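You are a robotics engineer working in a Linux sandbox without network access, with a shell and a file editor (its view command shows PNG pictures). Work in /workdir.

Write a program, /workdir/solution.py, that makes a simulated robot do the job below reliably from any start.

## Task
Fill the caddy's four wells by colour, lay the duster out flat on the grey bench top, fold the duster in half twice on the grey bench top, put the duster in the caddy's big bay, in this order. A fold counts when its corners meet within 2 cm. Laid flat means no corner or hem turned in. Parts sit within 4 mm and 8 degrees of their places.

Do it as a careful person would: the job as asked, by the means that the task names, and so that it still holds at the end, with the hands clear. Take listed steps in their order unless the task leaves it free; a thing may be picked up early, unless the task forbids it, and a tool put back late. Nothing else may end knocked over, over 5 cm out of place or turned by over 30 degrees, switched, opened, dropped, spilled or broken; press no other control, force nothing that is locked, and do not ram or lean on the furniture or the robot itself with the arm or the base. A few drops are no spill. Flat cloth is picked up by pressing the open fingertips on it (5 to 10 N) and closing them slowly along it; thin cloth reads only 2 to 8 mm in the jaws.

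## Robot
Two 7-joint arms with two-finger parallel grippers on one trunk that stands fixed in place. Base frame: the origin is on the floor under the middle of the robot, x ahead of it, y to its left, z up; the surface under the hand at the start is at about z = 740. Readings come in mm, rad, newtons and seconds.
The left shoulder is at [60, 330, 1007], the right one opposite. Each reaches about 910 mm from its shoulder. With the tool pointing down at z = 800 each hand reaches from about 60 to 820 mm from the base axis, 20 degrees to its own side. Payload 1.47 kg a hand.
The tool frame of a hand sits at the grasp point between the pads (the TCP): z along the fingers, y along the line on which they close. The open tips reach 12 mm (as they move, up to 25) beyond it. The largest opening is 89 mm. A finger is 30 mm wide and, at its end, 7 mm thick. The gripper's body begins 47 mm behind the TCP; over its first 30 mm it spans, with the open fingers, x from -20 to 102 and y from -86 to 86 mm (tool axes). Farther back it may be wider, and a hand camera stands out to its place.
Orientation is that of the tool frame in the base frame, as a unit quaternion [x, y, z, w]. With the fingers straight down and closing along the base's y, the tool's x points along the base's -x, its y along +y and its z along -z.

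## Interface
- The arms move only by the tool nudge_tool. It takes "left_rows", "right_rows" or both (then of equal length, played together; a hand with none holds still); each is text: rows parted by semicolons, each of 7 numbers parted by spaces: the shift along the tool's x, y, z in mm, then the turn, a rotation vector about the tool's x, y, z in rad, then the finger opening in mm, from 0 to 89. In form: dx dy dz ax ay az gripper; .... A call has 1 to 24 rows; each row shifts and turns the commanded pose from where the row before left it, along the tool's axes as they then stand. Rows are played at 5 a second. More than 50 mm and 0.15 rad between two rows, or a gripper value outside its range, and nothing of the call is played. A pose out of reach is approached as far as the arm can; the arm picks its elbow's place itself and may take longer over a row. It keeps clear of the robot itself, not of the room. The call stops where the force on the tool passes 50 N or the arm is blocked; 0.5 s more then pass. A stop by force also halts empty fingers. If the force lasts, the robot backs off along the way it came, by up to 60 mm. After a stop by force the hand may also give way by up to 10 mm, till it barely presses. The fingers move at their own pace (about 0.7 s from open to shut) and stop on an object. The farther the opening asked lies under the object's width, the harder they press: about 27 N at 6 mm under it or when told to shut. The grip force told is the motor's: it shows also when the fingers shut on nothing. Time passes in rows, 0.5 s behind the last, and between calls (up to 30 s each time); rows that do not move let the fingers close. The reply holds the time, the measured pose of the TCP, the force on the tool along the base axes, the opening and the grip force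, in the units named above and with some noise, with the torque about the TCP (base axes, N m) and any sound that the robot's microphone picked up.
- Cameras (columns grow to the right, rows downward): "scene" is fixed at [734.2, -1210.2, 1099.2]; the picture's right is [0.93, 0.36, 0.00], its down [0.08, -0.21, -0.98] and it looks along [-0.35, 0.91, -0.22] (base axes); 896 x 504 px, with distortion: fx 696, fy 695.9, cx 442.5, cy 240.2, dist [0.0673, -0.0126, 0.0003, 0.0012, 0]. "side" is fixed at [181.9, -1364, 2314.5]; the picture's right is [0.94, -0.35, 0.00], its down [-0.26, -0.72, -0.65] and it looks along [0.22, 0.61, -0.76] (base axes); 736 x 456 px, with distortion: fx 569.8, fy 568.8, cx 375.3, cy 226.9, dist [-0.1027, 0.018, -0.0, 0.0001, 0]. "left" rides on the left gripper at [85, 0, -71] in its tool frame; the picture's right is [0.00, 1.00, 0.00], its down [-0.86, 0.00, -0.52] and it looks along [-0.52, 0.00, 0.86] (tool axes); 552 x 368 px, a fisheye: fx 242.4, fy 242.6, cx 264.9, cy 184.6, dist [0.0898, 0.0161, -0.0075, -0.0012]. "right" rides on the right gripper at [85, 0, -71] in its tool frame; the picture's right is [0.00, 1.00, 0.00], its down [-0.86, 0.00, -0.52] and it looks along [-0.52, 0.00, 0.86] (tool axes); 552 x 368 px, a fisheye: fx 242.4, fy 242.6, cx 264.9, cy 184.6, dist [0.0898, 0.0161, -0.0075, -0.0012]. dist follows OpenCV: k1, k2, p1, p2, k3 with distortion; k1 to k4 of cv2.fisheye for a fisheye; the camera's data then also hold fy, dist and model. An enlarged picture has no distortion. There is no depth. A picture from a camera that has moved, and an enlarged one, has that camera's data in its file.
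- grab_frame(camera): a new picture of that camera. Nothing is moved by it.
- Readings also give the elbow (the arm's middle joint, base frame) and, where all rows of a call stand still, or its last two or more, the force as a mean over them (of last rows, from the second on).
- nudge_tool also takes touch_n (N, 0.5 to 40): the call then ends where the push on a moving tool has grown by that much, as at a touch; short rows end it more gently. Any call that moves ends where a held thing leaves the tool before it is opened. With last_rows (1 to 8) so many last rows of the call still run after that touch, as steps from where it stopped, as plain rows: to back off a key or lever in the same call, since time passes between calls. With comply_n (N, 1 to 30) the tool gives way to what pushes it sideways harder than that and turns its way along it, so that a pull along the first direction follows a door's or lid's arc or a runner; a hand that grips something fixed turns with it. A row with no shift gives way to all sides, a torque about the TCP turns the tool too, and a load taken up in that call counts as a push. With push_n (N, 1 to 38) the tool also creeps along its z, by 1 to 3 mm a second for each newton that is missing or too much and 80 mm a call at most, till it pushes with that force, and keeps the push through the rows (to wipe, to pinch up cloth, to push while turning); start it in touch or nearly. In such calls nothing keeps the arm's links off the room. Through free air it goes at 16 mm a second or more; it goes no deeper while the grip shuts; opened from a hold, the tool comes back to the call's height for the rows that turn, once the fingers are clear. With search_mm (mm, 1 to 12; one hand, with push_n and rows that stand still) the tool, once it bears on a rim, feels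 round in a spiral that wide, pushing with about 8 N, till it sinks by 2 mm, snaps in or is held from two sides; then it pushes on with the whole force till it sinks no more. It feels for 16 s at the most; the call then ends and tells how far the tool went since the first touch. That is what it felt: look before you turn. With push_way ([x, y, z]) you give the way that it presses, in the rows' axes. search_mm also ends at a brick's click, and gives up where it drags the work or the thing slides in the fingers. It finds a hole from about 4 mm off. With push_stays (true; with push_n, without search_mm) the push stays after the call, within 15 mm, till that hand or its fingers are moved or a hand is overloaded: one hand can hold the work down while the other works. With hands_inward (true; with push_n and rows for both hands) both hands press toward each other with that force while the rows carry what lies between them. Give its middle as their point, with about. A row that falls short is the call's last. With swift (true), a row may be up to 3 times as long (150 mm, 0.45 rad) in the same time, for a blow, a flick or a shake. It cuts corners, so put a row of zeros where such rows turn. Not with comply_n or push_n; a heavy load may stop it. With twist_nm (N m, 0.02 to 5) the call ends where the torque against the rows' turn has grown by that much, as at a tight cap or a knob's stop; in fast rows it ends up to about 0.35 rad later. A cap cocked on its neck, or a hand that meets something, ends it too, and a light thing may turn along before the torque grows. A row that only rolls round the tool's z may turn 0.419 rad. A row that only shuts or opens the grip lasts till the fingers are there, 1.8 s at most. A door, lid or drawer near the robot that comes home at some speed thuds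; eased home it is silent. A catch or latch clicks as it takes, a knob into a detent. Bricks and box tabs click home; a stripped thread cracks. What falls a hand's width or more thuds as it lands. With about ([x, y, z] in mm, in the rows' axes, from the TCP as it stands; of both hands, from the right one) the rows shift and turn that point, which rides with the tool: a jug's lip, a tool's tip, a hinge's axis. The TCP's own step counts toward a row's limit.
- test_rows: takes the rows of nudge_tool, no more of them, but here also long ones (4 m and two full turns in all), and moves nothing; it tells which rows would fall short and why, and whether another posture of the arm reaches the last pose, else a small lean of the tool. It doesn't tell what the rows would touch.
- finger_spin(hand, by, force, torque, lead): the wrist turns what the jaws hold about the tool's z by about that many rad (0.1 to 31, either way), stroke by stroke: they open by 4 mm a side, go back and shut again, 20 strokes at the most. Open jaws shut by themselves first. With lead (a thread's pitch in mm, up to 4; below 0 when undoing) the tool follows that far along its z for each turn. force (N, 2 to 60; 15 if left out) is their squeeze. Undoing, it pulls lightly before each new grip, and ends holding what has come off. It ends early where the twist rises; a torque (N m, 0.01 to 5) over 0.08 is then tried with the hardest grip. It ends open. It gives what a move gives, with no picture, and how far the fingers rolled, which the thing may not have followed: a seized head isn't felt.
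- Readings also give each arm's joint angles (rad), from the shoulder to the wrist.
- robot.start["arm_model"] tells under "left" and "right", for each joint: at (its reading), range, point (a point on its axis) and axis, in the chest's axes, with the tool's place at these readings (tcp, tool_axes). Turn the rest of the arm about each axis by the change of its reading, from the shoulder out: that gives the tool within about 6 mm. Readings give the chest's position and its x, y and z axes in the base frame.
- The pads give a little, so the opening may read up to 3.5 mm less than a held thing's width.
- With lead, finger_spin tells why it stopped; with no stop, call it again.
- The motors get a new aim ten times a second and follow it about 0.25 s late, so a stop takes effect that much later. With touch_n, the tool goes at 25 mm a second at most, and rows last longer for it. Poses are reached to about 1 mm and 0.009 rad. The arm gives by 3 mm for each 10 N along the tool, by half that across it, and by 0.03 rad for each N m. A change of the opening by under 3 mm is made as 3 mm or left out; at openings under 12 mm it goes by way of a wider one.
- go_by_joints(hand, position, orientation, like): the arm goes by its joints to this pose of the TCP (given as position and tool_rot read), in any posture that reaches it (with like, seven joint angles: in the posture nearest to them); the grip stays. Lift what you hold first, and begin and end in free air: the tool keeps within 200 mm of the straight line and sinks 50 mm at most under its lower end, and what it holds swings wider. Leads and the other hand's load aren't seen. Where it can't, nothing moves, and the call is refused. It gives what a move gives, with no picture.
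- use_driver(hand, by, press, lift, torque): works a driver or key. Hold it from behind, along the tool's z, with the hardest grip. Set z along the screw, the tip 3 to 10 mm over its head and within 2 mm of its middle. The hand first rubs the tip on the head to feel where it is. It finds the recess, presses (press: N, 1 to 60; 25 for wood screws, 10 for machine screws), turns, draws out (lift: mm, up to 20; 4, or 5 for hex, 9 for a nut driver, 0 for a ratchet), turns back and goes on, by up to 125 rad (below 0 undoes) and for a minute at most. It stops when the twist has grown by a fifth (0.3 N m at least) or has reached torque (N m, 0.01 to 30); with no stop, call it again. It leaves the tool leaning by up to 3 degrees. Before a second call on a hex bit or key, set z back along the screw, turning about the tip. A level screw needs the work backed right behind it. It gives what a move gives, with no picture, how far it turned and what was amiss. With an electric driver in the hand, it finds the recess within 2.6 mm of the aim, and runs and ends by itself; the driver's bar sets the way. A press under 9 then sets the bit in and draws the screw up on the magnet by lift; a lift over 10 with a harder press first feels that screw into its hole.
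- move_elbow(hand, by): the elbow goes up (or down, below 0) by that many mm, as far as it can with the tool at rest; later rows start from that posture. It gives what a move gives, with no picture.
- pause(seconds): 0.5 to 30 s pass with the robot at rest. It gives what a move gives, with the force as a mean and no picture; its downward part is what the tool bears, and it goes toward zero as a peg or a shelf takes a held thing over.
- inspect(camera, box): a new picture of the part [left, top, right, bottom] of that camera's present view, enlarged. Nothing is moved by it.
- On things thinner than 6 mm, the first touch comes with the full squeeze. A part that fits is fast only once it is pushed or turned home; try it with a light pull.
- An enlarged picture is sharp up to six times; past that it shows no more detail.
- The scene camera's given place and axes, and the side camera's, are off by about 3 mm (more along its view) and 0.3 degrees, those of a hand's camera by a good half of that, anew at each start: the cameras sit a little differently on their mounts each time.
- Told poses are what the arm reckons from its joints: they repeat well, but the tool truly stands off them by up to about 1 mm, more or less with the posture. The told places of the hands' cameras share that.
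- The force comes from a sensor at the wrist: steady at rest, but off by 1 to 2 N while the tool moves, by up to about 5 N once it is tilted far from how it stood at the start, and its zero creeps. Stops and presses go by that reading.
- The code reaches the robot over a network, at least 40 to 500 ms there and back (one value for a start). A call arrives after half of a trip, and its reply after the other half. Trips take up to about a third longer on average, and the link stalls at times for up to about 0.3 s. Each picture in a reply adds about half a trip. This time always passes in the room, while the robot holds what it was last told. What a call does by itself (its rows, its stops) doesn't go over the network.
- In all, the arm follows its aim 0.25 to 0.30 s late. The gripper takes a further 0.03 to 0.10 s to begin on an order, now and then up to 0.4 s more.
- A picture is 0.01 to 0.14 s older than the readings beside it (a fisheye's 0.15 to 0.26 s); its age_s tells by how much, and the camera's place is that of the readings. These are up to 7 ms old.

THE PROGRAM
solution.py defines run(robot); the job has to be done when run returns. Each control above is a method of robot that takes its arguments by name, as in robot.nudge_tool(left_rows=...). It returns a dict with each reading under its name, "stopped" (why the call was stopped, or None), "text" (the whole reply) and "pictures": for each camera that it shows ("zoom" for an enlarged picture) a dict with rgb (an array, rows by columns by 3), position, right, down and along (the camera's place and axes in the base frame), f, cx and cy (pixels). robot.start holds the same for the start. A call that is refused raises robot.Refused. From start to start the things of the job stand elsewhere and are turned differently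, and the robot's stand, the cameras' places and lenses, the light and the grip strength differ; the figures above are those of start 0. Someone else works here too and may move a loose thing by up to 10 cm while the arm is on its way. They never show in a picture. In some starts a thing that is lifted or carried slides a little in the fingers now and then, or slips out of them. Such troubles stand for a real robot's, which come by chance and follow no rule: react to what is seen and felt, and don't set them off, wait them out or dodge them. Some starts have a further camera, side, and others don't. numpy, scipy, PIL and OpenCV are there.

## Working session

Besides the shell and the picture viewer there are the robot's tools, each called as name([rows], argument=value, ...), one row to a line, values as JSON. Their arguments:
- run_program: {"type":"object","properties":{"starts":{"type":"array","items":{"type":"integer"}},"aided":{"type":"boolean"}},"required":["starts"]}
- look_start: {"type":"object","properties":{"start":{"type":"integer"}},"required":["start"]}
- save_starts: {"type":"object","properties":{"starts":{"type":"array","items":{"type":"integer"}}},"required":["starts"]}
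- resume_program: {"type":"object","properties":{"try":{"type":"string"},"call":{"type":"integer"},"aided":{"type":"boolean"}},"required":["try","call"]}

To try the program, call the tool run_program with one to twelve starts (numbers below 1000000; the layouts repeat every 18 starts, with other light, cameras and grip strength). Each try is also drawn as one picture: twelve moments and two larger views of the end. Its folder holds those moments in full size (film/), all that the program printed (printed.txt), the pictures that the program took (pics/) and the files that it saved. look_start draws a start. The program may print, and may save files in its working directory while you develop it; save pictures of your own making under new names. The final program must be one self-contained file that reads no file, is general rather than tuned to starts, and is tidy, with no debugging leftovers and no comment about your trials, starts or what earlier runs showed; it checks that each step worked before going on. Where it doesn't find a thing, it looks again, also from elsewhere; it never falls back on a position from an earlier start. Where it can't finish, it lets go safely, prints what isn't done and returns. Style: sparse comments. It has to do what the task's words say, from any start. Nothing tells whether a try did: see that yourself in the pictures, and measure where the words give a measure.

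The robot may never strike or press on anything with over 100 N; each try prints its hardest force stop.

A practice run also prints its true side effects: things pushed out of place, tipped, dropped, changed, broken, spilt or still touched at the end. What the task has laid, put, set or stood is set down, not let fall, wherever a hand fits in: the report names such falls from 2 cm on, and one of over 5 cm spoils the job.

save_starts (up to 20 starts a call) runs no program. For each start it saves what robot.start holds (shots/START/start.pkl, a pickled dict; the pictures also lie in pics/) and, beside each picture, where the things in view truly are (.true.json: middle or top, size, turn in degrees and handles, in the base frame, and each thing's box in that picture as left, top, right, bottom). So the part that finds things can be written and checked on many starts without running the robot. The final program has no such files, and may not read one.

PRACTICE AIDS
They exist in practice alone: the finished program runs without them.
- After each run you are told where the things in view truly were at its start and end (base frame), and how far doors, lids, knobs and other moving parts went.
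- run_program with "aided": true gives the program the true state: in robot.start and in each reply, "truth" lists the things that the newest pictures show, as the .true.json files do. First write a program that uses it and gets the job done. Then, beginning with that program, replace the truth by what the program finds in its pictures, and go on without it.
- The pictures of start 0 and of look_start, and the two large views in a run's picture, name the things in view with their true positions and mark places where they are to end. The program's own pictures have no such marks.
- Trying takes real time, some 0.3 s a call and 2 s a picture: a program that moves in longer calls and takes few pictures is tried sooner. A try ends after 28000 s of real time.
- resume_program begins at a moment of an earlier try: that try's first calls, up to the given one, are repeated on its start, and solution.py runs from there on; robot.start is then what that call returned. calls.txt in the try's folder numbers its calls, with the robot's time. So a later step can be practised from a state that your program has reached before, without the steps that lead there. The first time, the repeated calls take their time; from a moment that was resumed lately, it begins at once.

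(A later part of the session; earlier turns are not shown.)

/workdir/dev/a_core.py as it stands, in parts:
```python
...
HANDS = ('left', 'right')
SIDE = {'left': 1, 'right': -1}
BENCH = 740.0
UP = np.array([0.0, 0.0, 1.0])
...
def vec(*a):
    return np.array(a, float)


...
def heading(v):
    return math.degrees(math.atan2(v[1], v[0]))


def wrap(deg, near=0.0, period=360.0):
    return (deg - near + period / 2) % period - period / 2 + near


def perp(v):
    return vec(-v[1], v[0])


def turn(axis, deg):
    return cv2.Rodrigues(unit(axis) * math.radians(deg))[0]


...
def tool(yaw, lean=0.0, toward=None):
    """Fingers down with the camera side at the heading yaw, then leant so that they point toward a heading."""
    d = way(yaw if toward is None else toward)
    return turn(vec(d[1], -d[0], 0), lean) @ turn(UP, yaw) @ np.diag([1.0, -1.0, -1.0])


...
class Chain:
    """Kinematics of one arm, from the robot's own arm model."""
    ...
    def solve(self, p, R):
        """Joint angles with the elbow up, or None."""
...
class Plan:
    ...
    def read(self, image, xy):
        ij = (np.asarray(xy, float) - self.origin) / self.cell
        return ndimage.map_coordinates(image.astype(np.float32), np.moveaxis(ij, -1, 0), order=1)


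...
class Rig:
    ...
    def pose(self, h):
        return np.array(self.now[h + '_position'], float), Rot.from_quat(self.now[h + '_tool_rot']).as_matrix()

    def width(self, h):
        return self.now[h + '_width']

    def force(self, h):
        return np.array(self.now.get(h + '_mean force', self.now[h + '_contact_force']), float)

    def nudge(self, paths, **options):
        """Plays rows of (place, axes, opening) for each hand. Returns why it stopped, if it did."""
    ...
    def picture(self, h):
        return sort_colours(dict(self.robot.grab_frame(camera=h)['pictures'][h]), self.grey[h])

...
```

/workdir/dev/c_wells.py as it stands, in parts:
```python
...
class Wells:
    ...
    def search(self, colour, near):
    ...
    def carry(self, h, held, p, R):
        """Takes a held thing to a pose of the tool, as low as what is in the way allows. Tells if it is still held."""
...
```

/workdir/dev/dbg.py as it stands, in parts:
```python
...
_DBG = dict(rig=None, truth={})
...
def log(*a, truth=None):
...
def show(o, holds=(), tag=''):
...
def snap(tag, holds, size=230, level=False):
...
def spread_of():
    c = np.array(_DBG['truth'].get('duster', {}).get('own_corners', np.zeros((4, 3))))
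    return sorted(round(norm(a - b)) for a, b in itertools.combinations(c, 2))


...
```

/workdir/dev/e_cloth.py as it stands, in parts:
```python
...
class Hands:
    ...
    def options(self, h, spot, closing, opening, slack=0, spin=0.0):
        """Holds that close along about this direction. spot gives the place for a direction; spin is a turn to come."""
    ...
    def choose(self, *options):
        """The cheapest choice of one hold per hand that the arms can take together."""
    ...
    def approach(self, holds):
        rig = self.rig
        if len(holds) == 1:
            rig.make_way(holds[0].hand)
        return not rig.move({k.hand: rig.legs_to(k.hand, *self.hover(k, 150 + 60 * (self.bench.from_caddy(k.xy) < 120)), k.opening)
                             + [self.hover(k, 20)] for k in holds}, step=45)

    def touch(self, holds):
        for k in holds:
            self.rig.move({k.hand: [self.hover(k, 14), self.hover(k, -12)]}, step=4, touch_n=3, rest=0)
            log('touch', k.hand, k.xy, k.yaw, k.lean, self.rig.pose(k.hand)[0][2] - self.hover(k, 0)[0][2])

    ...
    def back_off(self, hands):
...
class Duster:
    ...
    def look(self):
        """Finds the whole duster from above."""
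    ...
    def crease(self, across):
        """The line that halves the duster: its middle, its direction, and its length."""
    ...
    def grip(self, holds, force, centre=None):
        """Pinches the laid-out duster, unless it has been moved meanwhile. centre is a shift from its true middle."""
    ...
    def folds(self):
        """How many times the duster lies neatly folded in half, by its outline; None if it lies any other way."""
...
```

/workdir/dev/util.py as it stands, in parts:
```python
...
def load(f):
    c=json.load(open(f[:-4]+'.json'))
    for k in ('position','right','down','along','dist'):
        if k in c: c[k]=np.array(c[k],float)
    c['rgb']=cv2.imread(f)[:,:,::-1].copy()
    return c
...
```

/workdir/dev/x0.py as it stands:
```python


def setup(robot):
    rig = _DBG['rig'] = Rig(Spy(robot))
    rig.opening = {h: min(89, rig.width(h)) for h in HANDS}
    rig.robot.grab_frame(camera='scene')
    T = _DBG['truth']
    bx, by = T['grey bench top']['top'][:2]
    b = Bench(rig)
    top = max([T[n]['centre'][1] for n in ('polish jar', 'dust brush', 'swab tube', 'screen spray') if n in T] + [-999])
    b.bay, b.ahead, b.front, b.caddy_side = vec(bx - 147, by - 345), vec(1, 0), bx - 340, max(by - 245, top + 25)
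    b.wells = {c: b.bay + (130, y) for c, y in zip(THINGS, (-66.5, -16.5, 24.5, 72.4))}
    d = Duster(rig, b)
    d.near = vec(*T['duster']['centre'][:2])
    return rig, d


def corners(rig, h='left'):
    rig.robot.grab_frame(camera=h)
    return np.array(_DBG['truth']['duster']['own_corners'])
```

```bash
cd /workdir/dev; cat > q.py <<'EOF'


def pop():
    import json
    q = json.load(open('/workdir/dev/queue.json'))
    v = q.pop(0)
    json.dump(q, open('/workdir/dev/queue.json', 'w'))
    log('VAR', v)
    return v


def true_corners():
    return np.array(_DBG['truth']['duster']['own_corners'])
EOF
cat > x5.py <<'EOF'


def run(robot):
    rig, d = setup(robot)
    V = dict(dict(open=62, force=14, last=0, dx=0, step=4.2, lay=0), **pop())
    hands = d.hands
    d.look()
    d.folds()
    middle, along, _ = d.crease(vec(0, 1))
    holds = hands.choose(hands.options('left', lambda _: middle + (V['dx'], 0), perp(along), V['open']))

    def close(holds, force=7):
        k = holds[0]
        n = int((k.opening - V['last']) / V['step'])
        p, R = rig.pose(k.hand)
        ops = np.r_[k.opening, k.opening, np.linspace(k.opening, V['last'], n + 1)[1:], V['last'], V['last']]
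        rig.nudge({k.hand: [(p, R, w) for w in ops]}, push_n=force)
        hands.holds += holds
        log('pinched', rig.width(k.hand), rig.pose(k.hand)[0][2] - BENCH - 26, rig.force(k.hand), rig.now['left_grip_force'])
        return True
    hands.close = close
    d.grip(holds, V['force'], vec(0, 0))
    d.has_both_layers = None
    rig.picture('left')
    log('drawn', truth='duster')
    hands.carry((hands.middle(), 170), step=22, rest=2)
    rig.picture('left')
    log('below tips', 910 - true_corners()[:, 2], rig.width('left'), truth='duster')
    hands.carry((hands.middle(), 170, -80), step=22, rest=2)
    snap('hang', hands.holds, 95)
EOF
./mk.sh a_core.py dbg.py b_see.py c_wells.py d_outline.py e_cloth.py x0.py q.py x5.py
echo '[{},{"open":75},{"open":88},{"force":26},{"force":6},{"open":70,"last":9},{"dx":35},{"step":3.0}]' > queue.json; grep -E 'size|fold_' ../runs/033_start18/log.txt | cut -c1-150 | head -3
```

```text
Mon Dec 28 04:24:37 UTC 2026
[73 180s 607w] >> fold_first
[73 180s 607w] size 149.5 300.2 0.99 (7 8 287 293 294 300) | TRUE 582,-24,741 579,270,741 583,276,743 583,-17,744 0.53
[85 205s 676w] >> fold_second
```

resume_program(try="033_start18", call=73, aided=true)

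```text
start 18: the program ran to its end; ended at 202 s after 16 calls; force stops 0; side effects: cd cloth is still touched; picture: runs/036_start18/film.png
truly, at the start (base frame, mm): screen spray middle [337.0, -456.0, 800.0], turned 122.0 degrees; swab tube middle [368.0, -121.0, 789.0], turned -180.0 degrees; dust brush middle [317.0, -123.0, 790.0], turned -99.0 degrees; polish jar middle [344.0, -540.0, 768.0], turned 64.0 degrees; duster middle [518.0, 184.0, 758.0], its own corners [[518.0, 269.0, 756.0], [561.0, 202.0, 741.0], [414.0, 86.0, 741.0], [501.0, 249.0, 751.0]], 25% lying open; grey bench top top [635.0, -30.0, 740.0], turned -90.0 degrees; caddy's big bay top [488.0, -375.0, 744.0], turned -90.0 degrees; cleaning caddy middle [520.0, -375.0, 755.0], turned -90.0 degrees
truly, at the end (base frame, mm): screen spray middle [337.0, -456.0, 800.0], turned 122.0 degrees; swab tube middle [368.0, -121.0, 789.0], turned -180.0 degrees; dust brush middle [317.0, -123.0, 790.0], turned -99.0 degrees; polish jar middle [344.0, -540.0, 768.0], turned 64.0 degrees; duster middle [508.0, 135.0, 824.0], its own corners [[505.0, 81.0, 741.0], [535.0, 199.0, 741.0], [542.0, 95.0, 779.0], [492.0, 64.0, 776.0]], 12% lying open; grey bench top top [635.0, -30.0, 740.0], turned -90.0 degrees; caddy's big bay top [488.0, -375.0, 744.0], turned -90.0 degrees; cleaning caddy middle [520.0, -375.0, 755.0], turned -90.0 degrees; phone case carton middle [895.0, 140.0, 775.0], turned -93.0 degrees
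```

```bash
cd /workdir; r=$(ls -d runs/* | tail -1); echo $r; cut -c1-170 $r/log.txt
```

```text
runs/036_start18
[1 182s 637w] VAR {}
[3 184s 641w] size 148.5 300.2 0.99 (7 8 287 293 294 300) | TRUE 582,-24,741 579,270,741 583,276,743 583,-17,744 0.53
[5 186s 645w] astray 0.00
[5 186s 645w] centre left [510.4 129.5] -0.13 [-148.5  151. ] 0.00 | TRUE 582,-24,741 579,270,741 583,276,743 583,-17,744 0.53
[6 189s 650w] touch left [510.4 130.8] -0.13 0 -2.80
[7 196s 675w] pinched 10.8 1.30 [-0.5  1.  13.9] 27.9
[8 196s 678w] drawn | TRUE 584,-7,741 578,246,741 581,251,743 587,4,745 0.42
[10 199s 692w] below tips [169. 169. 138. 149.] 10.3 | TRUE 538,75,741 504,188,741 559,149,772 561,102,761 0.14
[13 202s 707w] hang | TRUE 505,81,741 535,199,741 541,95,779 491,65,776 0.12
```

```bash
cd /workdir; r=runs/036_start18; ls $r $r/pics | tr '\n' ' '; python3 - <<'EOF'
import cv2,glob,numpy as np
r='/workdir/runs/036_start18'
fs=sorted(glob.glob(r+'/pics/*.png'))[-4:]
ims=[cv2.imread(f) for f in fs]
ims=[cv2.resize(a,None,fx=400/a.shape[0],fy=400/a.shape[0]) for a in ims]
w=max(ims[0].shape[1]+ims[1].shape[1],ims[2].shape[1]+ims[3].shape[1])
c=np.zeros((800,w,3),np.uint8)
for k in (0,1):
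    a=np.hstack(ims[2*k:2*k+2]); c[400*k:400*k+400,:a.shape[1]]=a
cv2.imwrite('/workdir/v/a.png',c)
EOF
```

```text
runs/036_start18: calls.txt film film.png log.txt pics pics.txt printed.txt solution.py v01_13_hang.png  runs/036_start18/pics: 097_zoom.json 097_zoom.png 099_left.json 099_left.png 100_right.json 100_right.png 101_scene.json 101_scene.png 103_zoom.json 103_zoom.png 105_left.json 105_left.png 109_left.json 109_left.png 111_left.json 111_left.png 113_scene.json 113_scene.png 114_zoom.json 114_zoom.png 
```

View /workdir/v/a.png

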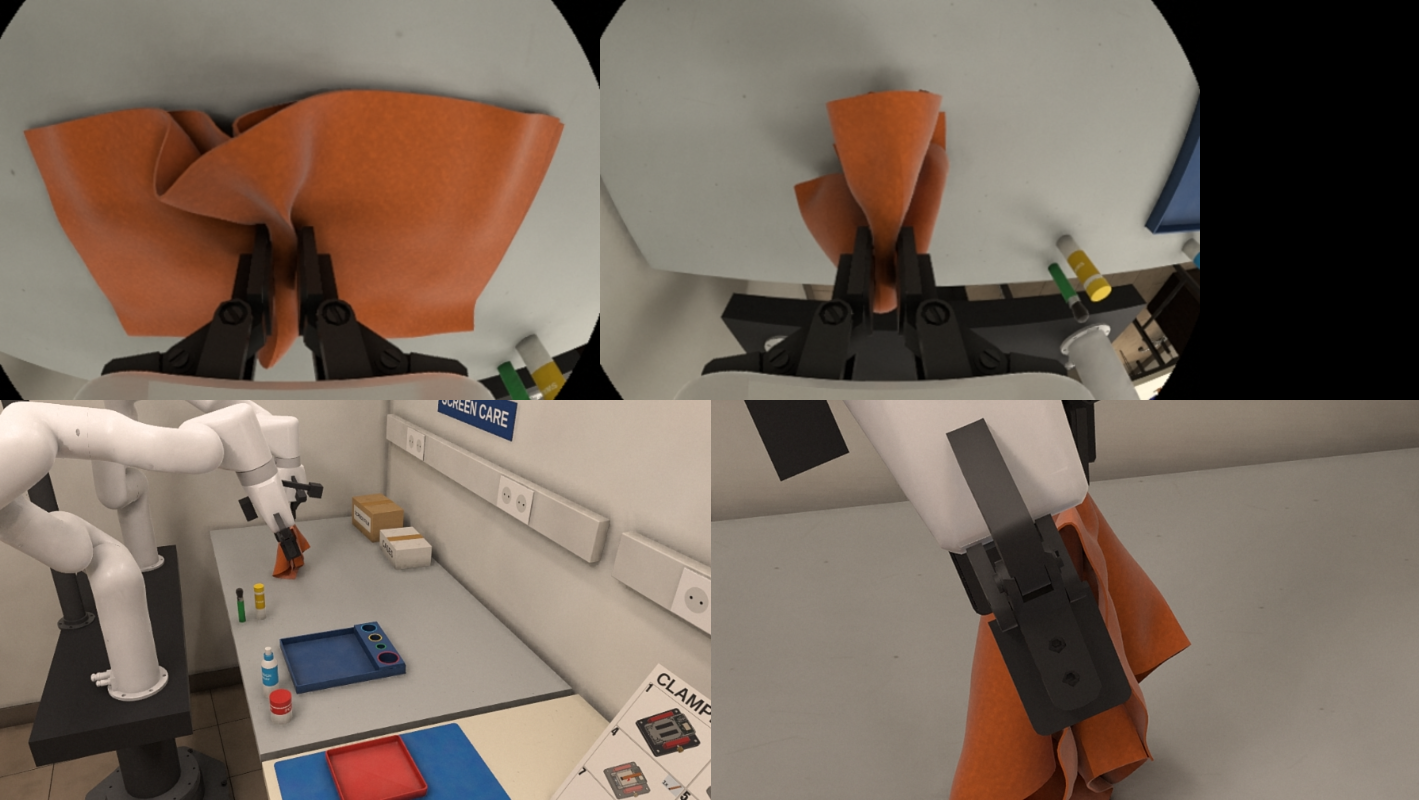

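```bash
cd /workdir/dev; python3 - <<'EOF'
s=open('x5.py').read()
s=s.replace("""    hands.carry((hands.middle(), 170, -80), step=22, rest=2)
    snap('hang', hands.holds, 95)
""","")
s=s.replace("    rig.picture('left')\n    log('drawn'","    keep(rig.picture('left'))\n    log('drawn'").replace("    rig.picture('left')\n    log('below","    keep(rig.picture('left'))\n    log('below")
open('x5.py','w').write(s)
open('q.py','a').write('''

def keep(pic):
    _DBG['k'] = _DBG.get('k', 0) + 1
    cv2.imwrite('v%02d_%d_keep.png' % (_DBG['k'], _DBG['n']), pic['rgb'][..., ::-1])
''')
EOF
cat > last.py <<'EOF'
import sys,glob,cv2,numpy as np,re,os
# last.py N pattern cellheight cols : logs and pictures of the last N runs
n=int(sys.argv[1]); pat=sys.argv[2]; H=int(sys.argv[3]); cols=int(sys.argv[4])
ims=[]
for r in sorted(glob.glob('/workdir/runs/*'))[-n:]:
    print('==',os.path.basename(r))
    for l in open(r+'/log.txt'):
        if re.search(pat,l): print(re.sub(r' \d+s \d+w\]',']',l.rstrip())[:165])
    if os.path.exists(r+'/printed.txt'):
        t=open(r+'/printed.txt').read().strip()
        if t: print(t[-600:])
    for f in sorted(glob.glob(r+'/v*.png')):
        a=cv2.imread(f); a=cv2.resize(a,None,fx=H/a.shape[0],fy=H/a.shape[0],interpolation=cv2.INTER_AREA)
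        cv2.putText(a,os.path.basename(r)[:3]+':'+os.path.basename(f)[1:3],(2,14),0,0.5,(0,255,255),1); ims.append(a)
rows=[np.hstack(ims[k:k+cols]) for k in range(0,len(ims),cols)]
if rows:
    W=max(a.shape[1] for a in rows)
    cv2.imwrite('/workdir/v/a.png',np.vstack([np.pad(a,((0,0),(0,W-a.shape[1]),(0,0))) for a in rows]))
EOF
./mk.sh a_core.py dbg.py b_see.py c_wells.py d_outline.py e_cloth.py x0.py q.py x5.py
```

```text
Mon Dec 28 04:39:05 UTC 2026
```

resume_program(try="033_start18", call=73, aided=true)

```text
start 18: the program ran to its end; ended at 200 s after 13 calls; force stops 0; side effects: cd cloth is still touched; picture: runs/037_start18/film.png
truly, at the start (base frame, mm): screen spray middle [337.0, -456.0, 800.0], turned 122.0 degrees; swab tube middle [368.0, -121.0, 789.0], turned -180.0 degrees; dust brush middle [317.0, -123.0, 790.0], turned -99.0 degrees; polish jar middle [344.0, -540.0, 768.0], turned 64.0 degrees; duster middle [518.0, 184.0, 758.0], its own corners [[518.0, 269.0, 756.0], [561.0, 202.0, 741.0], [414.0, 86.0, 741.0], [501.0, 249.0, 751.0]], 25% lying open; grey bench top top [635.0, -30.0, 740.0], turned -90.0 degrees; caddy's big bay top [488.0, -375.0, 744.0], turned -90.0 degrees; cleaning caddy middle [520.0, -375.0, 755.0], turned -90.0 degrees
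truly, at the end (base frame, mm): screen spray middle [337.0, -456.0, 800.0], turned 122.0 degrees; swab tube middle [368.0, -121.0, 789.0], turned -180.0 degrees; dust brush middle [317.0, -123.0, 790.0], turned -99.0 degrees; polish jar middle [344.0, -540.0, 768.0], turned 64.0 degrees; duster middle [511.0, 130.0, 852.0], its own corners [[567.0, 106.0, 756.0], [568.0, 137.0, 784.0], [584.0, 142.0, 794.0], [564.0, 99.0, 782.0]], 10% lying open; grey bench top top [635.0, -30.0, 740.0], turned -90.0 degrees; caddy's big bay top [488.0, -375.0, 744.0], turned -90.0 degrees; cleaning caddy middle [520.0, -375.0, 755.0], turned -90.0 degrees; phone case carton middle [895.0, 140.0, 775.0], turned -93.0 degrees
```

resume_program(try="033_start18", call=73, aided=true)

```text
start 18: the program ran to its end; ended at 265 s after 13 calls; force stops 0; side effects: none; picture: runs/038_start18/film.png
truly, at the start (base frame, mm): screen spray middle [337.0, -456.0, 800.0], turned 122.0 degrees; swab tube middle [368.0, -121.0, 789.0], turned -180.0 degrees; dust brush middle [317.0, -123.0, 790.0], turned -99.0 degrees; polish jar middle [344.0, -540.0, 768.0], turned 64.0 degrees; duster middle [518.0, 184.0, 758.0], its own corners [[518.0, 269.0, 756.0], [561.0, 202.0, 741.0], [414.0, 86.0, 741.0], [501.0, 249.0, 751.0]], 25% lying open; grey bench top top [635.0, -30.0, 740.0], turned -90.0 degrees; caddy's big bay top [488.0, -375.0, 744.0], turned -90.0 degrees; cleaning caddy middle [520.0, -375.0, 755.0], turned -90.0 degrees
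truly, at the end (base frame, mm): screen spray middle [337.0, -456.0, 800.0], turned 122.0 degrees; swab tube middle [368.0, -121.0, 789.0], turned -180.0 degrees; dust brush middle [317.0, -123.0, 790.0], turned -99.0 degrees; polish jar middle [344.0, -540.0, 768.0], turned 64.0 degrees; duster middle [513.0, 127.0, 747.0], its own corners [[579.0, 9.0, 741.0], [582.0, 230.0, 741.0], [585.0, 234.0, 743.0], [581.0, 21.0, 745.0]], 39% lying open; grey bench top top [635.0, -30.0, 740.0], turned -90.0 degrees; caddy's big bay top [488.0, -375.0, 744.0], turned -90.0 degrees; cleaning caddy middle [520.0, -375.0, 755.0], turned -90.0 degrees; phone case carton middle [895.0, 140.0, 775.0], turned -93.0 degrees
```

resume_program(try="033_start18", call=73, aided=true)

```text
start 18: the program ran to its end; ended at 250 s after 13 calls; force stops 0; side effects: none; picture: runs/039_start18/film.png
truly, at the start (base frame, mm): screen spray middle [337.0, -456.0, 800.0], turned 122.0 degrees; swab tube middle [368.0, -121.0, 789.0], turned -180.0 degrees; dust brush middle [317.0, -123.0, 790.0], turned -99.0 degrees; polish jar middle [344.0, -540.0, 768.0], turned 64.0 degrees; duster middle [518.0, 184.0, 758.0], its own corners [[518.0, 269.0, 756.0], [561.0, 202.0, 741.0], [414.0, 86.0, 741.0], [501.0, 249.0, 751.0]], 25% lying open; grey bench top top [635.0, -30.0, 740.0], turned -90.0 degrees; caddy's big bay top [488.0, -375.0, 744.0], turned -90.0 degrees; cleaning caddy middle [520.0, -375.0, 755.0], turned -90.0 degrees
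truly, at the end (base frame, mm): screen spray middle [337.0, -456.0, 800.0], turned 122.0 degrees; swab tube middle [368.0, -121.0, 789.0], turned -180.0 degrees; dust brush middle [317.0, -123.0, 790.0], turned -99.0 degrees; polish jar middle [344.0, -540.0, 768.0], turned 64.0 degrees; duster middle [512.0, 126.0, 746.0], its own corners [[583.0, -3.0, 741.0], [576.0, 246.0, 741.0], [579.0, 250.0, 743.0], [586.0, 14.0, 745.0]], 42% lying open; grey bench top top [635.0, -30.0, 740.0], turned -90.0 degrees; caddy's big bay top [488.0, -375.0, 744.0], turned -90.0 degrees; cleaning caddy middle [520.0, -375.0, 755.0], turned -90.0 degrees; phone case carton middle [895.0, 140.0, 775.0], turned -93.0 degrees
```

resume_program(try="033_start18", call=73, aided=true)

```text
start 18: the program ran to its end; ended at 199 s after 13 calls; force stops 0; side effects: cd cloth is still touched; picture: runs/040_start18/film.png
truly, at the start (base frame, mm): screen spray middle [337.0, -456.0, 800.0], turned 122.0 degrees; swab tube middle [368.0, -121.0, 789.0], turned -180.0 degrees; dust brush middle [317.0, -123.0, 790.0], turned -99.0 degrees; polish jar middle [344.0, -540.0, 768.0], turned 64.0 degrees; duster middle [518.0, 184.0, 758.0], its own corners [[518.0, 269.0, 756.0], [561.0, 202.0, 741.0], [414.0, 86.0, 741.0], [501.0, 249.0, 751.0]], 25% lying open; grey bench top top [635.0, -30.0, 740.0], turned -90.0 degrees; caddy's big bay top [488.0, -375.0, 744.0], turned -90.0 degrees; cleaning caddy middle [520.0, -375.0, 755.0], turned -90.0 degrees
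truly, at the end (base frame, mm): screen spray middle [337.0, -456.0, 800.0], turned 122.0 degrees; swab tube middle [368.0, -121.0, 789.0], turned -180.0 degrees; dust brush middle [317.0, -123.0, 790.0], turned -99.0 degrees; polish jar middle [344.0, -540.0, 768.0], turned 64.0 degrees; duster middle [505.0, 130.0, 822.0], its own corners [[523.0, 44.0, 741.0], [496.0, 196.0, 741.0], [553.0, 146.0, 778.0], [576.0, 91.0, 782.0]], 16% lying open; grey bench top top [635.0, -30.0, 740.0], turned -90.0 degrees; caddy's big bay top [488.0, -375.0, 744.0], turned -90.0 degrees; cleaning caddy middle [520.0, -375.0, 755.0], turned -90.0 degrees; phone case carton middle [895.0, 140.0, 775.0], turned -93.0 degrees
```

resume_program(try="033_start18", call=73, aided=true)

```text
start 18: the program ran to its end; ended at 198 s after 13 calls; force stops 0; side effects: none; picture: runs/041_start18/film.png
truly, at the start (base frame, mm): screen spray middle [337.0, -456.0, 800.0], turned 122.0 degrees; swab tube middle [368.0, -121.0, 789.0], turned -180.0 degrees; dust brush middle [317.0, -123.0, 790.0], turned -99.0 degrees; polish jar middle [344.0, -540.0, 768.0], turned 64.0 degrees; duster middle [518.0, 184.0, 758.0], its own corners [[518.0, 269.0, 756.0], [561.0, 202.0, 741.0], [414.0, 86.0, 741.0], [501.0, 249.0, 751.0]], 25% lying open; grey bench top top [635.0, -30.0, 740.0], turned -90.0 degrees; caddy's big bay top [488.0, -375.0, 744.0], turned -90.0 degrees; cleaning caddy middle [520.0, -375.0, 755.0], turned -90.0 degrees
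truly, at the end (base frame, mm): screen spray middle [337.0, -456.0, 800.0], turned 122.0 degrees; swab tube middle [368.0, -121.0, 789.0], turned -180.0 degrees; dust brush middle [317.0, -123.0, 790.0], turned -99.0 degrees; polish jar middle [344.0, -540.0, 768.0], turned 64.0 degrees; duster middle [514.0, 127.0, 746.0], its own corners [[582.0, -7.0, 741.0], [583.0, 243.0, 741.0], [586.0, 246.0, 743.0], [588.0, 19.0, 747.0]], 43% lying open; grey bench top top [635.0, -30.0, 740.0], turned -90.0 degrees; caddy's big bay top [488.0, -375.0, 744.0], turned -90.0 degrees; cleaning caddy middle [520.0, -375.0, 755.0], turned -90.0 degrees; phone case carton middle [895.0, 140.0, 775.0], turned -93.0 degrees
```

resume_program(try="033_start18", call=73, aided=true)

```text
start 18: the program ran to its end; ended at 204 s after 13 calls; force stops 0; side effects: cd cloth is still touched; picture: runs/042_start18/film.png
truly, at the start (base frame, mm): screen spray middle [337.0, -456.0, 800.0], turned 122.0 degrees; swab tube middle [368.0, -121.0, 789.0], turned -180.0 degrees; dust brush middle [317.0, -123.0, 790.0], turned -99.0 degrees; polish jar middle [344.0, -540.0, 768.0], turned 64.0 degrees; duster middle [518.0, 184.0, 758.0], its own corners [[518.0, 269.0, 756.0], [561.0, 202.0, 741.0], [414.0, 86.0, 741.0], [501.0, 249.0, 751.0]], 25% lying open; grey bench top top [635.0, -30.0, 740.0], turned -90.0 degrees; caddy's big bay top [488.0, -375.0, 744.0], turned -90.0 degrees; cleaning caddy middle [520.0, -375.0, 755.0], turned -90.0 degrees
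truly, at the end (base frame, mm): screen spray middle [337.0, -456.0, 800.0], turned 122.0 degrees; swab tube middle [368.0, -121.0, 789.0], turned -180.0 degrees; dust brush middle [317.0, -123.0, 790.0], turned -99.0 degrees; polish jar middle [344.0, -540.0, 768.0], turned 64.0 degrees; duster middle [526.0, 134.0, 843.0], its own corners [[594.0, 127.0, 772.0], [574.0, 132.0, 782.0], [591.0, 144.0, 788.0], [588.0, 119.0, 788.0]], 10% lying open; grey bench top top [635.0, -30.0, 740.0], turned -90.0 degrees; caddy's big bay top [488.0, -375.0, 744.0], turned -90.0 degrees; cleaning caddy middle [520.0, -375.0, 755.0], turned -90.0 degrees; phone case carton middle [895.0, 140.0, 775.0], turned -93.0 degrees; screen film carton middle [885.0, 390.0, 795.0], turned -86.0 degrees
```

```bash
cd /workdir; python3 dev/last.py 6 'VAR|pinched|drawn|below' 260 4
```

```text
== 037_start18
[1] VAR {'open': 75}
[7] pinched 4.00 1.20 [-0.1  0.1 14.4] 28.0
[8] drawn | TRUE 579,-2,741 578,240,741 581,245,743 580,7,745 0.41
[10] below tips [154. 126. 116. 128.] 3.60 | TRUE 567,108,756 568,135,784 583,136,794 565,103,782 0.09
== 038_start18
[1] VAR {'open': 88}
[7] pinched 61.6 -20.6 [-1.8  1.9 14.1] 11.3
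[8] drawn | TRUE 578,10,741 581,227,741 585,231,743 579,22,745 0.36
[10] below tips [169. 169. 167. 165.] 0.00 | TRUE 579,9,741 582,230,741 585,234,743 581,21,745 0.39
== 039_start18
[1] VAR {'force': 26}
[7] pinched 75.6 -38.4 [-3.5  2.2 25.4] 7.60
[8] drawn | TRUE 583,-4,741 577,241,741 580,245,743 586,13,745 0.4
[10] below tips [169. 169. 167. 165.] 0.00 | TRUE 583,-3,741 576,246,741 579,250,743 586,14,745 0.42
== 040_start18
[1] VAR {'force': 6}
[7] pinched 10.8 1.30 [-0.1  0.7  6.3] 28.0
[8] drawn | TRUE 582,-7,741 582,248,741 585,252,744 584,6,746 0.44
[10] below tips [169. 169. 132. 128.] 10.3 | TRUE 523,44,741 496,196,741 553,147,778 576,91,782 0.16
== 041_start18
[1] VAR {'open': 70, 'last': 9}
[7] pinched 9.20 1.00 [-0.2  1.2 14.2] 4.70
[8] drawn | TRUE 582,-8,741 584,247,741 588,252,743 587,12,746 0.42
[10] below tips [169. 169. 167. 163.] 7.60 | TRUE 582,-7,741 583,243,741 586,246,743 588,19,747 0.43
== 042_start18
[1] VAR {'dx': 35}
[7] pinched 4.30 0.90 [-0.7  0.8 13.9] 7.40
[8] drawn | TRUE 588,2,741 588,240,741 592,243,744 590,12,745 0.41
[10] below tips [138. 128. 122. 122.] 4.30 | TRUE 594,127,772 574,132,782 590,144,788 588,119,788 0.1
```

View /workdir/v/a.png

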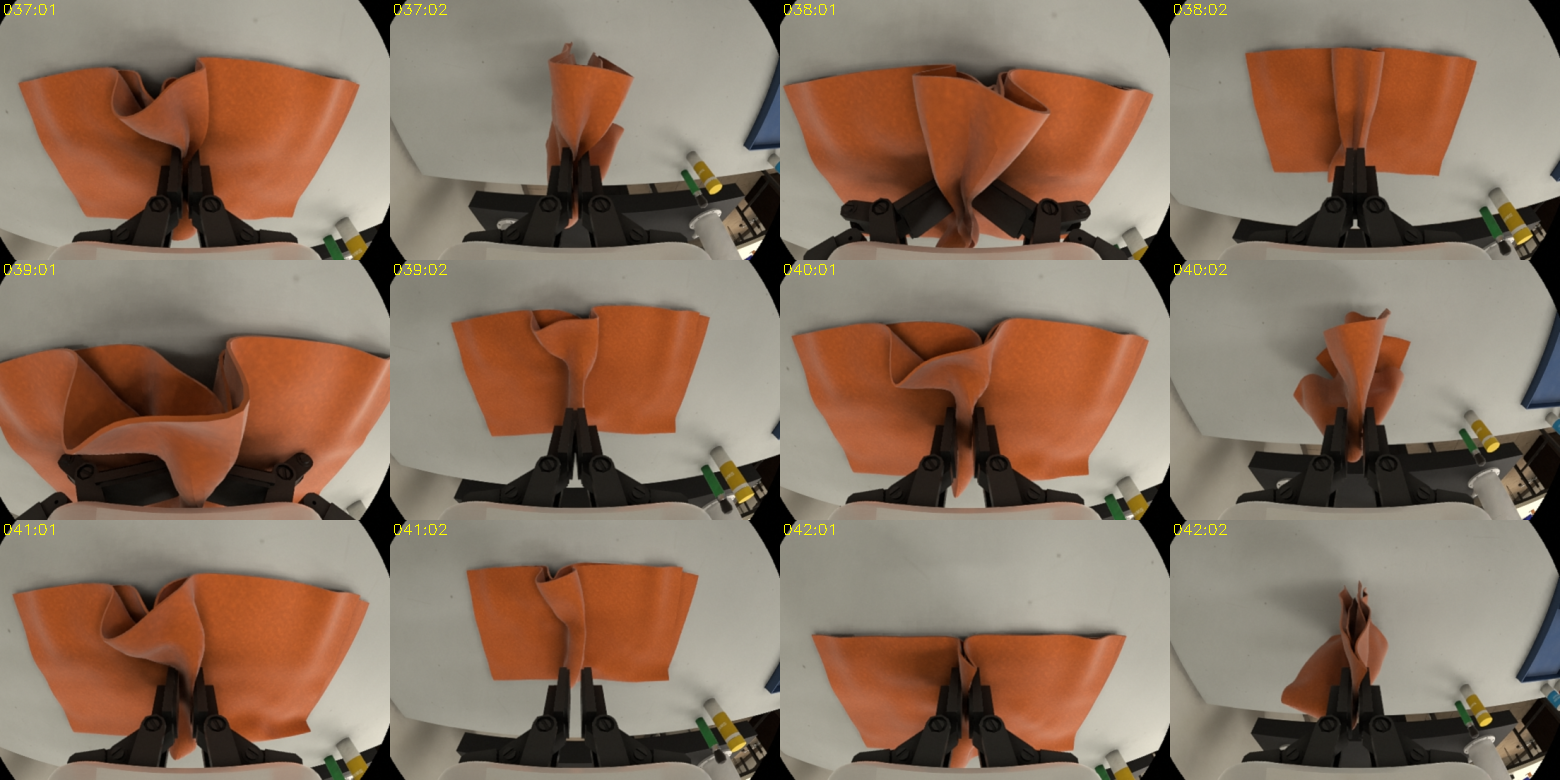

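```bash
cd /workdir/dev; cat > t16.py <<'EOF'
import pickle,sys
exec(open('a_core.py').read())
s=pickle.load(open('/workdir/shots/0/start.pkl','rb'))
ch={h:Chain(s['arm_model'][h],np.array(s['chest position']),s['chest axes']) for h in HANDS}
np.set_printoptions(precision=2,suppress=True,linewidth=200)
print(ch['left'].lo,ch['left'].hi,ch['right'].lo,ch['right'].hi,ch['left'].span,ch['left'].wrist_back,ch['left'].wrist_side)
for h in HANDS:
    for yaw in range(-180,180,45):
        print(h,yaw,ch[h].solve(vec(560,100+50*SIDE[h],770),tool(yaw)))
EOF
python3 t16.py; echo '[{"dx":52,"open":40,"force":9},{"dx":52,"open":52,"force":9},{"dx":62,"open":46,"force":9}]' > queue.json
```

```text
[-3.05 -2.02 -3.05 -0.05 -3.05 -1.66 -3.05] [3.05 2.06 3.05 3.16 3.05 3.11 3.05] [-3.05 -2.02 -3.05 -0.05 -3.05 -1.66 -3.05] [3.05 2.06 3.05 3.16 3.05 3.11 3.05] 648.8264219143311 246.757718714558 76.07409865021766
left -180 [ 0.31  0.49  0.04  1.99 -0.03  0.66 -2.78]
left -135 [ 0.32  0.49  0.03  1.99 -0.02  0.66 -2.  ]
left -90 [ 0.33  0.49  0.02  1.99 -0.01  0.66 -1.22]
left -45 [ 0.34  0.49  0.    1.99 -0.    0.66 -0.44]
left 0 [ 0.35  0.49 -0.    1.99  0.    0.66  0.34]
left 45 [ 0.36  0.49 -0.01  1.99  0.01  0.66  1.12]
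left 90 [ 0.37  0.49 -0.03  1.99  0.02  0.66  1.9 ]
left 135 [ 0.38  0.49 -0.04  1.99  0.03  0.66  2.68]
right -180 [ 0.62  0.77  0.03  1.51 -0.03  0.86 -2.47]
right -135 None
right -90 [ 0.67  0.77 -0.03  1.51  0.03  0.86  2.2 ]
right -45 [ 0.67  0.77 -0.02  1.51  0.02  0.86  1.43]
right 0 [ 0.66  0.77 -0.01  1.51  0.01  0.86  0.65]
right 45 [ 0.65  0.77  0.    1.51 -0.    0.86 -0.13]
right 90 [ 0.64  0.77  0.01  1.51 -0.01  0.86 -0.91]
right 135 [ 0.63  0.77  0.02  1.51 -0.02  0.86 -1.69]
```

resume_program(try="033_start18", call=73, aided=true)

```text
start 18: the program ran to its end; ended at 201 s after 13 calls; force stops 0; side effects: cd cloth is still touched; picture: runs/043_start18/film.png
truly, at the start (base frame, mm): screen spray middle [337.0, -456.0, 800.0], turned 122.0 degrees; swab tube middle [368.0, -121.0, 789.0], turned -180.0 degrees; dust brush middle [317.0, -123.0, 790.0], turned -99.0 degrees; polish jar middle [344.0, -540.0, 768.0], turned 64.0 degrees; duster middle [518.0, 184.0, 758.0], its own corners [[518.0, 269.0, 756.0], [561.0, 202.0, 741.0], [414.0, 86.0, 741.0], [501.0, 249.0, 751.0]], 25% lying open; grey bench top top [635.0, -30.0, 740.0], turned -90.0 degrees; caddy's big bay top [488.0, -375.0, 744.0], turned -90.0 degrees; cleaning caddy middle [520.0, -375.0, 755.0], turned -90.0 degrees
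truly, at the end (base frame, mm): screen spray middle [337.0, -456.0, 800.0], turned 122.0 degrees; swab tube middle [368.0, -121.0, 789.0], turned -180.0 degrees; dust brush middle [317.0, -123.0, 790.0], turned -99.0 degrees; polish jar middle [344.0, -540.0, 768.0], turned 64.0 degrees; duster middle [540.0, 126.0, 797.0], its own corners [[589.0, -19.0, 741.0], [587.0, 264.0, 741.0], [597.0, 125.0, 778.0], [582.0, 109.0, 775.0]], 27% lying open; grey bench top top [635.0, -30.0, 740.0], turned -90.0 degrees; caddy's big bay top [488.0, -375.0, 744.0], turned -90.0 degrees; cleaning caddy middle [520.0, -375.0, 755.0], turned -90.0 degrees; phone case carton middle [895.0, 140.0, 775.0], turned -93.0 degrees; screen film carton middle [885.0, 390.0, 795.0], turned -86.0 degrees
```

resume_program(try="033_start18", call=73, aided=true)

```text
start 18: the program ran to its end; ended at 203 s after 13 calls; force stops 0; side effects: cd cloth is still touched; picture: runs/044_start18/film.png
truly, at the start (base frame, mm): screen spray middle [337.0, -456.0, 800.0], turned 122.0 degrees; swab tube middle [368.0, -121.0, 789.0], turned -180.0 degrees; dust brush middle [317.0, -123.0, 790.0], turned -99.0 degrees; polish jar middle [344.0, -540.0, 768.0], turned 64.0 degrees; duster middle [518.0, 184.0, 758.0], its own corners [[518.0, 269.0, 756.0], [561.0, 202.0, 741.0], [414.0, 86.0, 741.0], [501.0, 249.0, 751.0]], 25% lying open; grey bench top top [635.0, -30.0, 740.0], turned -90.0 degrees; caddy's big bay top [488.0, -375.0, 744.0], turned -90.0 degrees; cleaning caddy middle [520.0, -375.0, 755.0], turned -90.0 degrees
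truly, at the end (base frame, mm): screen spray middle [337.0, -456.0, 800.0], turned 122.0 degrees; swab tube middle [368.0, -121.0, 789.0], turned -180.0 degrees; dust brush middle [317.0, -123.0, 790.0], turned -99.0 degrees; polish jar middle [344.0, -540.0, 768.0], turned 64.0 degrees; duster middle [542.0, 127.0, 797.0], its own corners [[599.0, -8.0, 741.0], [597.0, 254.0, 741.0], [601.0, 121.0, 780.0], [577.0, 110.0, 774.0]], 28% lying open; grey bench top top [635.0, -30.0, 740.0], turned -90.0 degrees; caddy's big bay top [488.0, -375.0, 744.0], turned -90.0 degrees; cleaning caddy middle [520.0, -375.0, 755.0], turned -90.0 degrees; phone case carton middle [895.0, 140.0, 775.0], turned -93.0 degrees; screen film carton middle [885.0, 390.0, 795.0], turned -86.0 degrees
```

resume_program(try="033_start18", call=73, aided=true)

```text
start 18: the program ran to its end; ended at 197 s after 13 calls; force stops 0; side effects: cd cloth is still touched; picture: runs/045_start18/film.png
truly, at the start (base frame, mm): screen spray middle [337.0, -456.0, 800.0], turned 122.0 degrees; swab tube middle [368.0, -121.0, 789.0], turned -180.0 degrees; dust brush middle [317.0, -123.0, 790.0], turned -99.0 degrees; polish jar middle [344.0, -540.0, 768.0], turned 64.0 degrees; duster middle [518.0, 184.0, 758.0], its own corners [[518.0, 269.0, 756.0], [561.0, 202.0, 741.0], [414.0, 86.0, 741.0], [501.0, 249.0, 751.0]], 25% lying open; grey bench top top [635.0, -30.0, 740.0], turned -90.0 degrees; caddy's big bay top [488.0, -375.0, 744.0], turned -90.0 degrees; cleaning caddy middle [520.0, -375.0, 755.0], turned -90.0 degrees
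truly, at the end (base frame, mm): screen spray middle [337.0, -456.0, 800.0], turned 122.0 degrees; swab tube middle [368.0, -121.0, 789.0], turned -180.0 degrees; dust brush middle [317.0, -123.0, 790.0], turned -99.0 degrees; polish jar middle [344.0, -540.0, 768.0], turned 64.0 degrees; duster middle [544.0, 127.0, 794.0], its own corners [[596.0, -14.0, 741.0], [599.0, 253.0, 741.0], [598.0, 91.0, 784.0], [576.0, 104.0, 778.0]], 28% lying open; grey bench top top [635.0, -30.0, 740.0], turned -90.0 degrees; caddy's big bay top [488.0, -375.0, 744.0], turned -90.0 degrees; cleaning caddy middle [520.0, -375.0, 755.0], turned -90.0 degrees; phone case carton middle [895.0, 140.0, 775.0], turned -93.0 degrees; screen film carton middle [885.0, 390.0, 795.0], turned -86.0 degrees
```

```bash
cd /workdir; python3 dev/last.py 3 'VAR|pinched|drawn|below' 260 4
```

```text
== 043_start18
[1] VAR {'dx': 52, 'open': 40, 'force': 9}
[7] pinched 2.90 1.20 [-0.5  0.6  8.8] 12.6
[8] drawn | TRUE 590,-18,741 589,261,741 602,253,742 600,4,746 0.49
[10] below tips [169. 169. 132. 135.] 2.90 | TRUE 589,-19,741 587,264,741 597,121,778 581,108,775 0.27
== 044_start18
[1] VAR {'dx': 52, 'open': 52, 'force': 9}
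[7] pinched 2.90 1.30 [-0.6  0.6  8.9] 10.3
[8] drawn | TRUE 600,-6,741 600,247,741 604,252,743 601,4,745 0.48
[10] below tips [169. 169. 130. 136.] 2.90 | TRUE 599,-8,741 597,254,741 601,116,780 576,108,774 0.28
== 045_start18
[1] VAR {'dx': 62, 'open': 46, 'force': 9}
[7] pinched 2.40 1.40 [-0.2  0.5  8.8] 28.0
[8] drawn | TRUE 596,-11,741 601,249,741 605,254,743 598,2,745 0.49
[10] below tips [169. 169. 124. 131.] 2.40 | TRUE 596,-14,741 599,253,741 599,88,786 578,102,779 0.28
```

View /workdir/v/a.png

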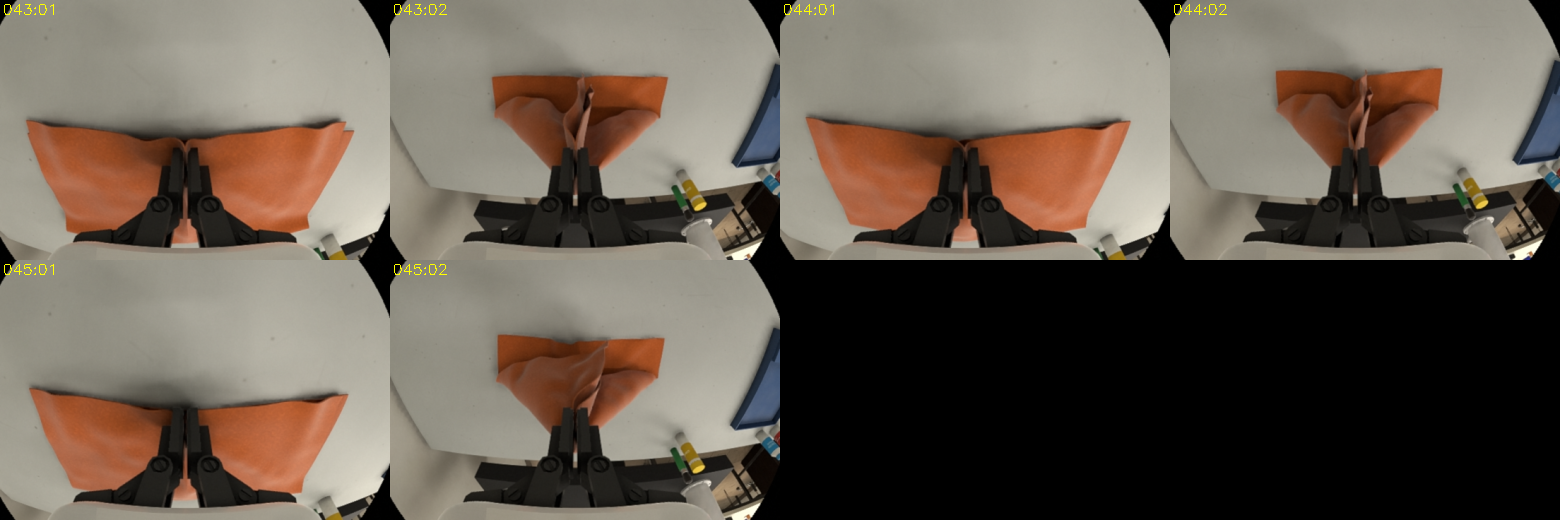

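```bash
cd /workdir/dev; cat > x6.py <<'EOF'


def pairs():
    c = true_corners()
    return spread_of()[:2]


def run(robot):
    rig, d = setup(robot)
    V = dict(dict(force=4, spin=90, d=45, depth=20, over=25), **pop())
    hands, F = d.hands, d.bench.front
    show(d.look(), [], 'start')
    d.folds()
    middle, along, _ = d.crease(vec(0, 1))
    holds = hands.choose(hands.options('left', lambda _: middle, perp(along), 60, 0, V['spin']))
    k = holds[0]
    hands.approach(holds)
    hands.touch(holds)
    p, R = rig.pose('left')
    target = vec(F + 150 + 12, 130)
    spin = V['spin'] - wrap(heading(along), 0, 180)
    path = [(p, R, 60)] * 2 + [(p + np.r_[(target - middle) * s, 0], turn(UP, spin * s) @ R, 60) for s in np.linspace(0, 1, 21)[1:]]
    rig.nudge({'left': path}, push_n=V['force'])
    hands.back_off(['left'])
    d.near = target
    show(d.look(), [], 'turned')
    d.folds()
EOF
./mk.sh a_core.py dbg.py b_see.py c_wells.py d_outline.py e_cloth.py x0.py q.py x6.py; echo '[{}]' > queue.json
```

```text
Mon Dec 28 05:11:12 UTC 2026
```

resume_program(try="033_start18", call=73, aided=true)

```text
start 18: the program ran to its end; ended at 199 s after 12 calls; force stops 0; side effects: none; picture: runs/046_start18/film.png
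truly, at the start (base frame, mm): screen spray middle [337.0, -456.0, 800.0], turned 122.0 degrees; swab tube middle [368.0, -121.0, 789.0], turned -180.0 degrees; dust brush middle [317.0, -123.0, 790.0], turned -99.0 degrees; polish jar middle [344.0, -540.0, 768.0], turned 64.0 degrees; duster middle [518.0, 184.0, 758.0], its own corners [[518.0, 269.0, 756.0], [561.0, 202.0, 741.0], [414.0, 86.0, 741.0], [501.0, 249.0, 751.0]], 25% lying open; grey bench top top [635.0, -30.0, 740.0], turned -90.0 degrees; caddy's big bay top [488.0, -375.0, 744.0], turned -90.0 degrees; cleaning caddy middle [520.0, -375.0, 755.0], turned -90.0 degrees
truly, at the end (base frame, mm): screen spray middle [337.0, -456.0, 800.0], turned 122.0 degrees; swab tube middle [368.0, -121.0, 789.0], turned -180.0 degrees; dust brush middle [317.0, -123.0, 790.0], turned -99.0 degrees; polish jar middle [344.0, -540.0, 768.0], turned 64.0 degrees; duster middle [462.0, 133.0, 742.0], its own corners [[615.0, 196.0, 741.0], [323.0, 207.0, 741.0], [318.0, 211.0, 743.0], [608.0, 198.0, 745.0]], 52% lying open; grey bench top top [635.0, -30.0, 740.0], turned -90.0 degrees; caddy's big bay top [488.0, -375.0, 744.0], turned -90.0 degrees; cleaning caddy middle [520.0, -375.0, 755.0], turned -90.0 degrees
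```

```bash
cd /workdir; python3 dev/last.py 1 'VAR|size|!' 300 4
```

```text
== 046_start18
[1] VAR {}
[3] size 148.5 298.5 1.00 (7 8 287 293 294 300) | TRUE 582,-24,741 579,270,741 583,276,743 583,-17,744 0.53
[9] size 149.4 298.8 0.99 (7 8 285 290 292 297) | TRUE 615,196,741 323,207,741 318,211,743 608,198,745 0.52
```

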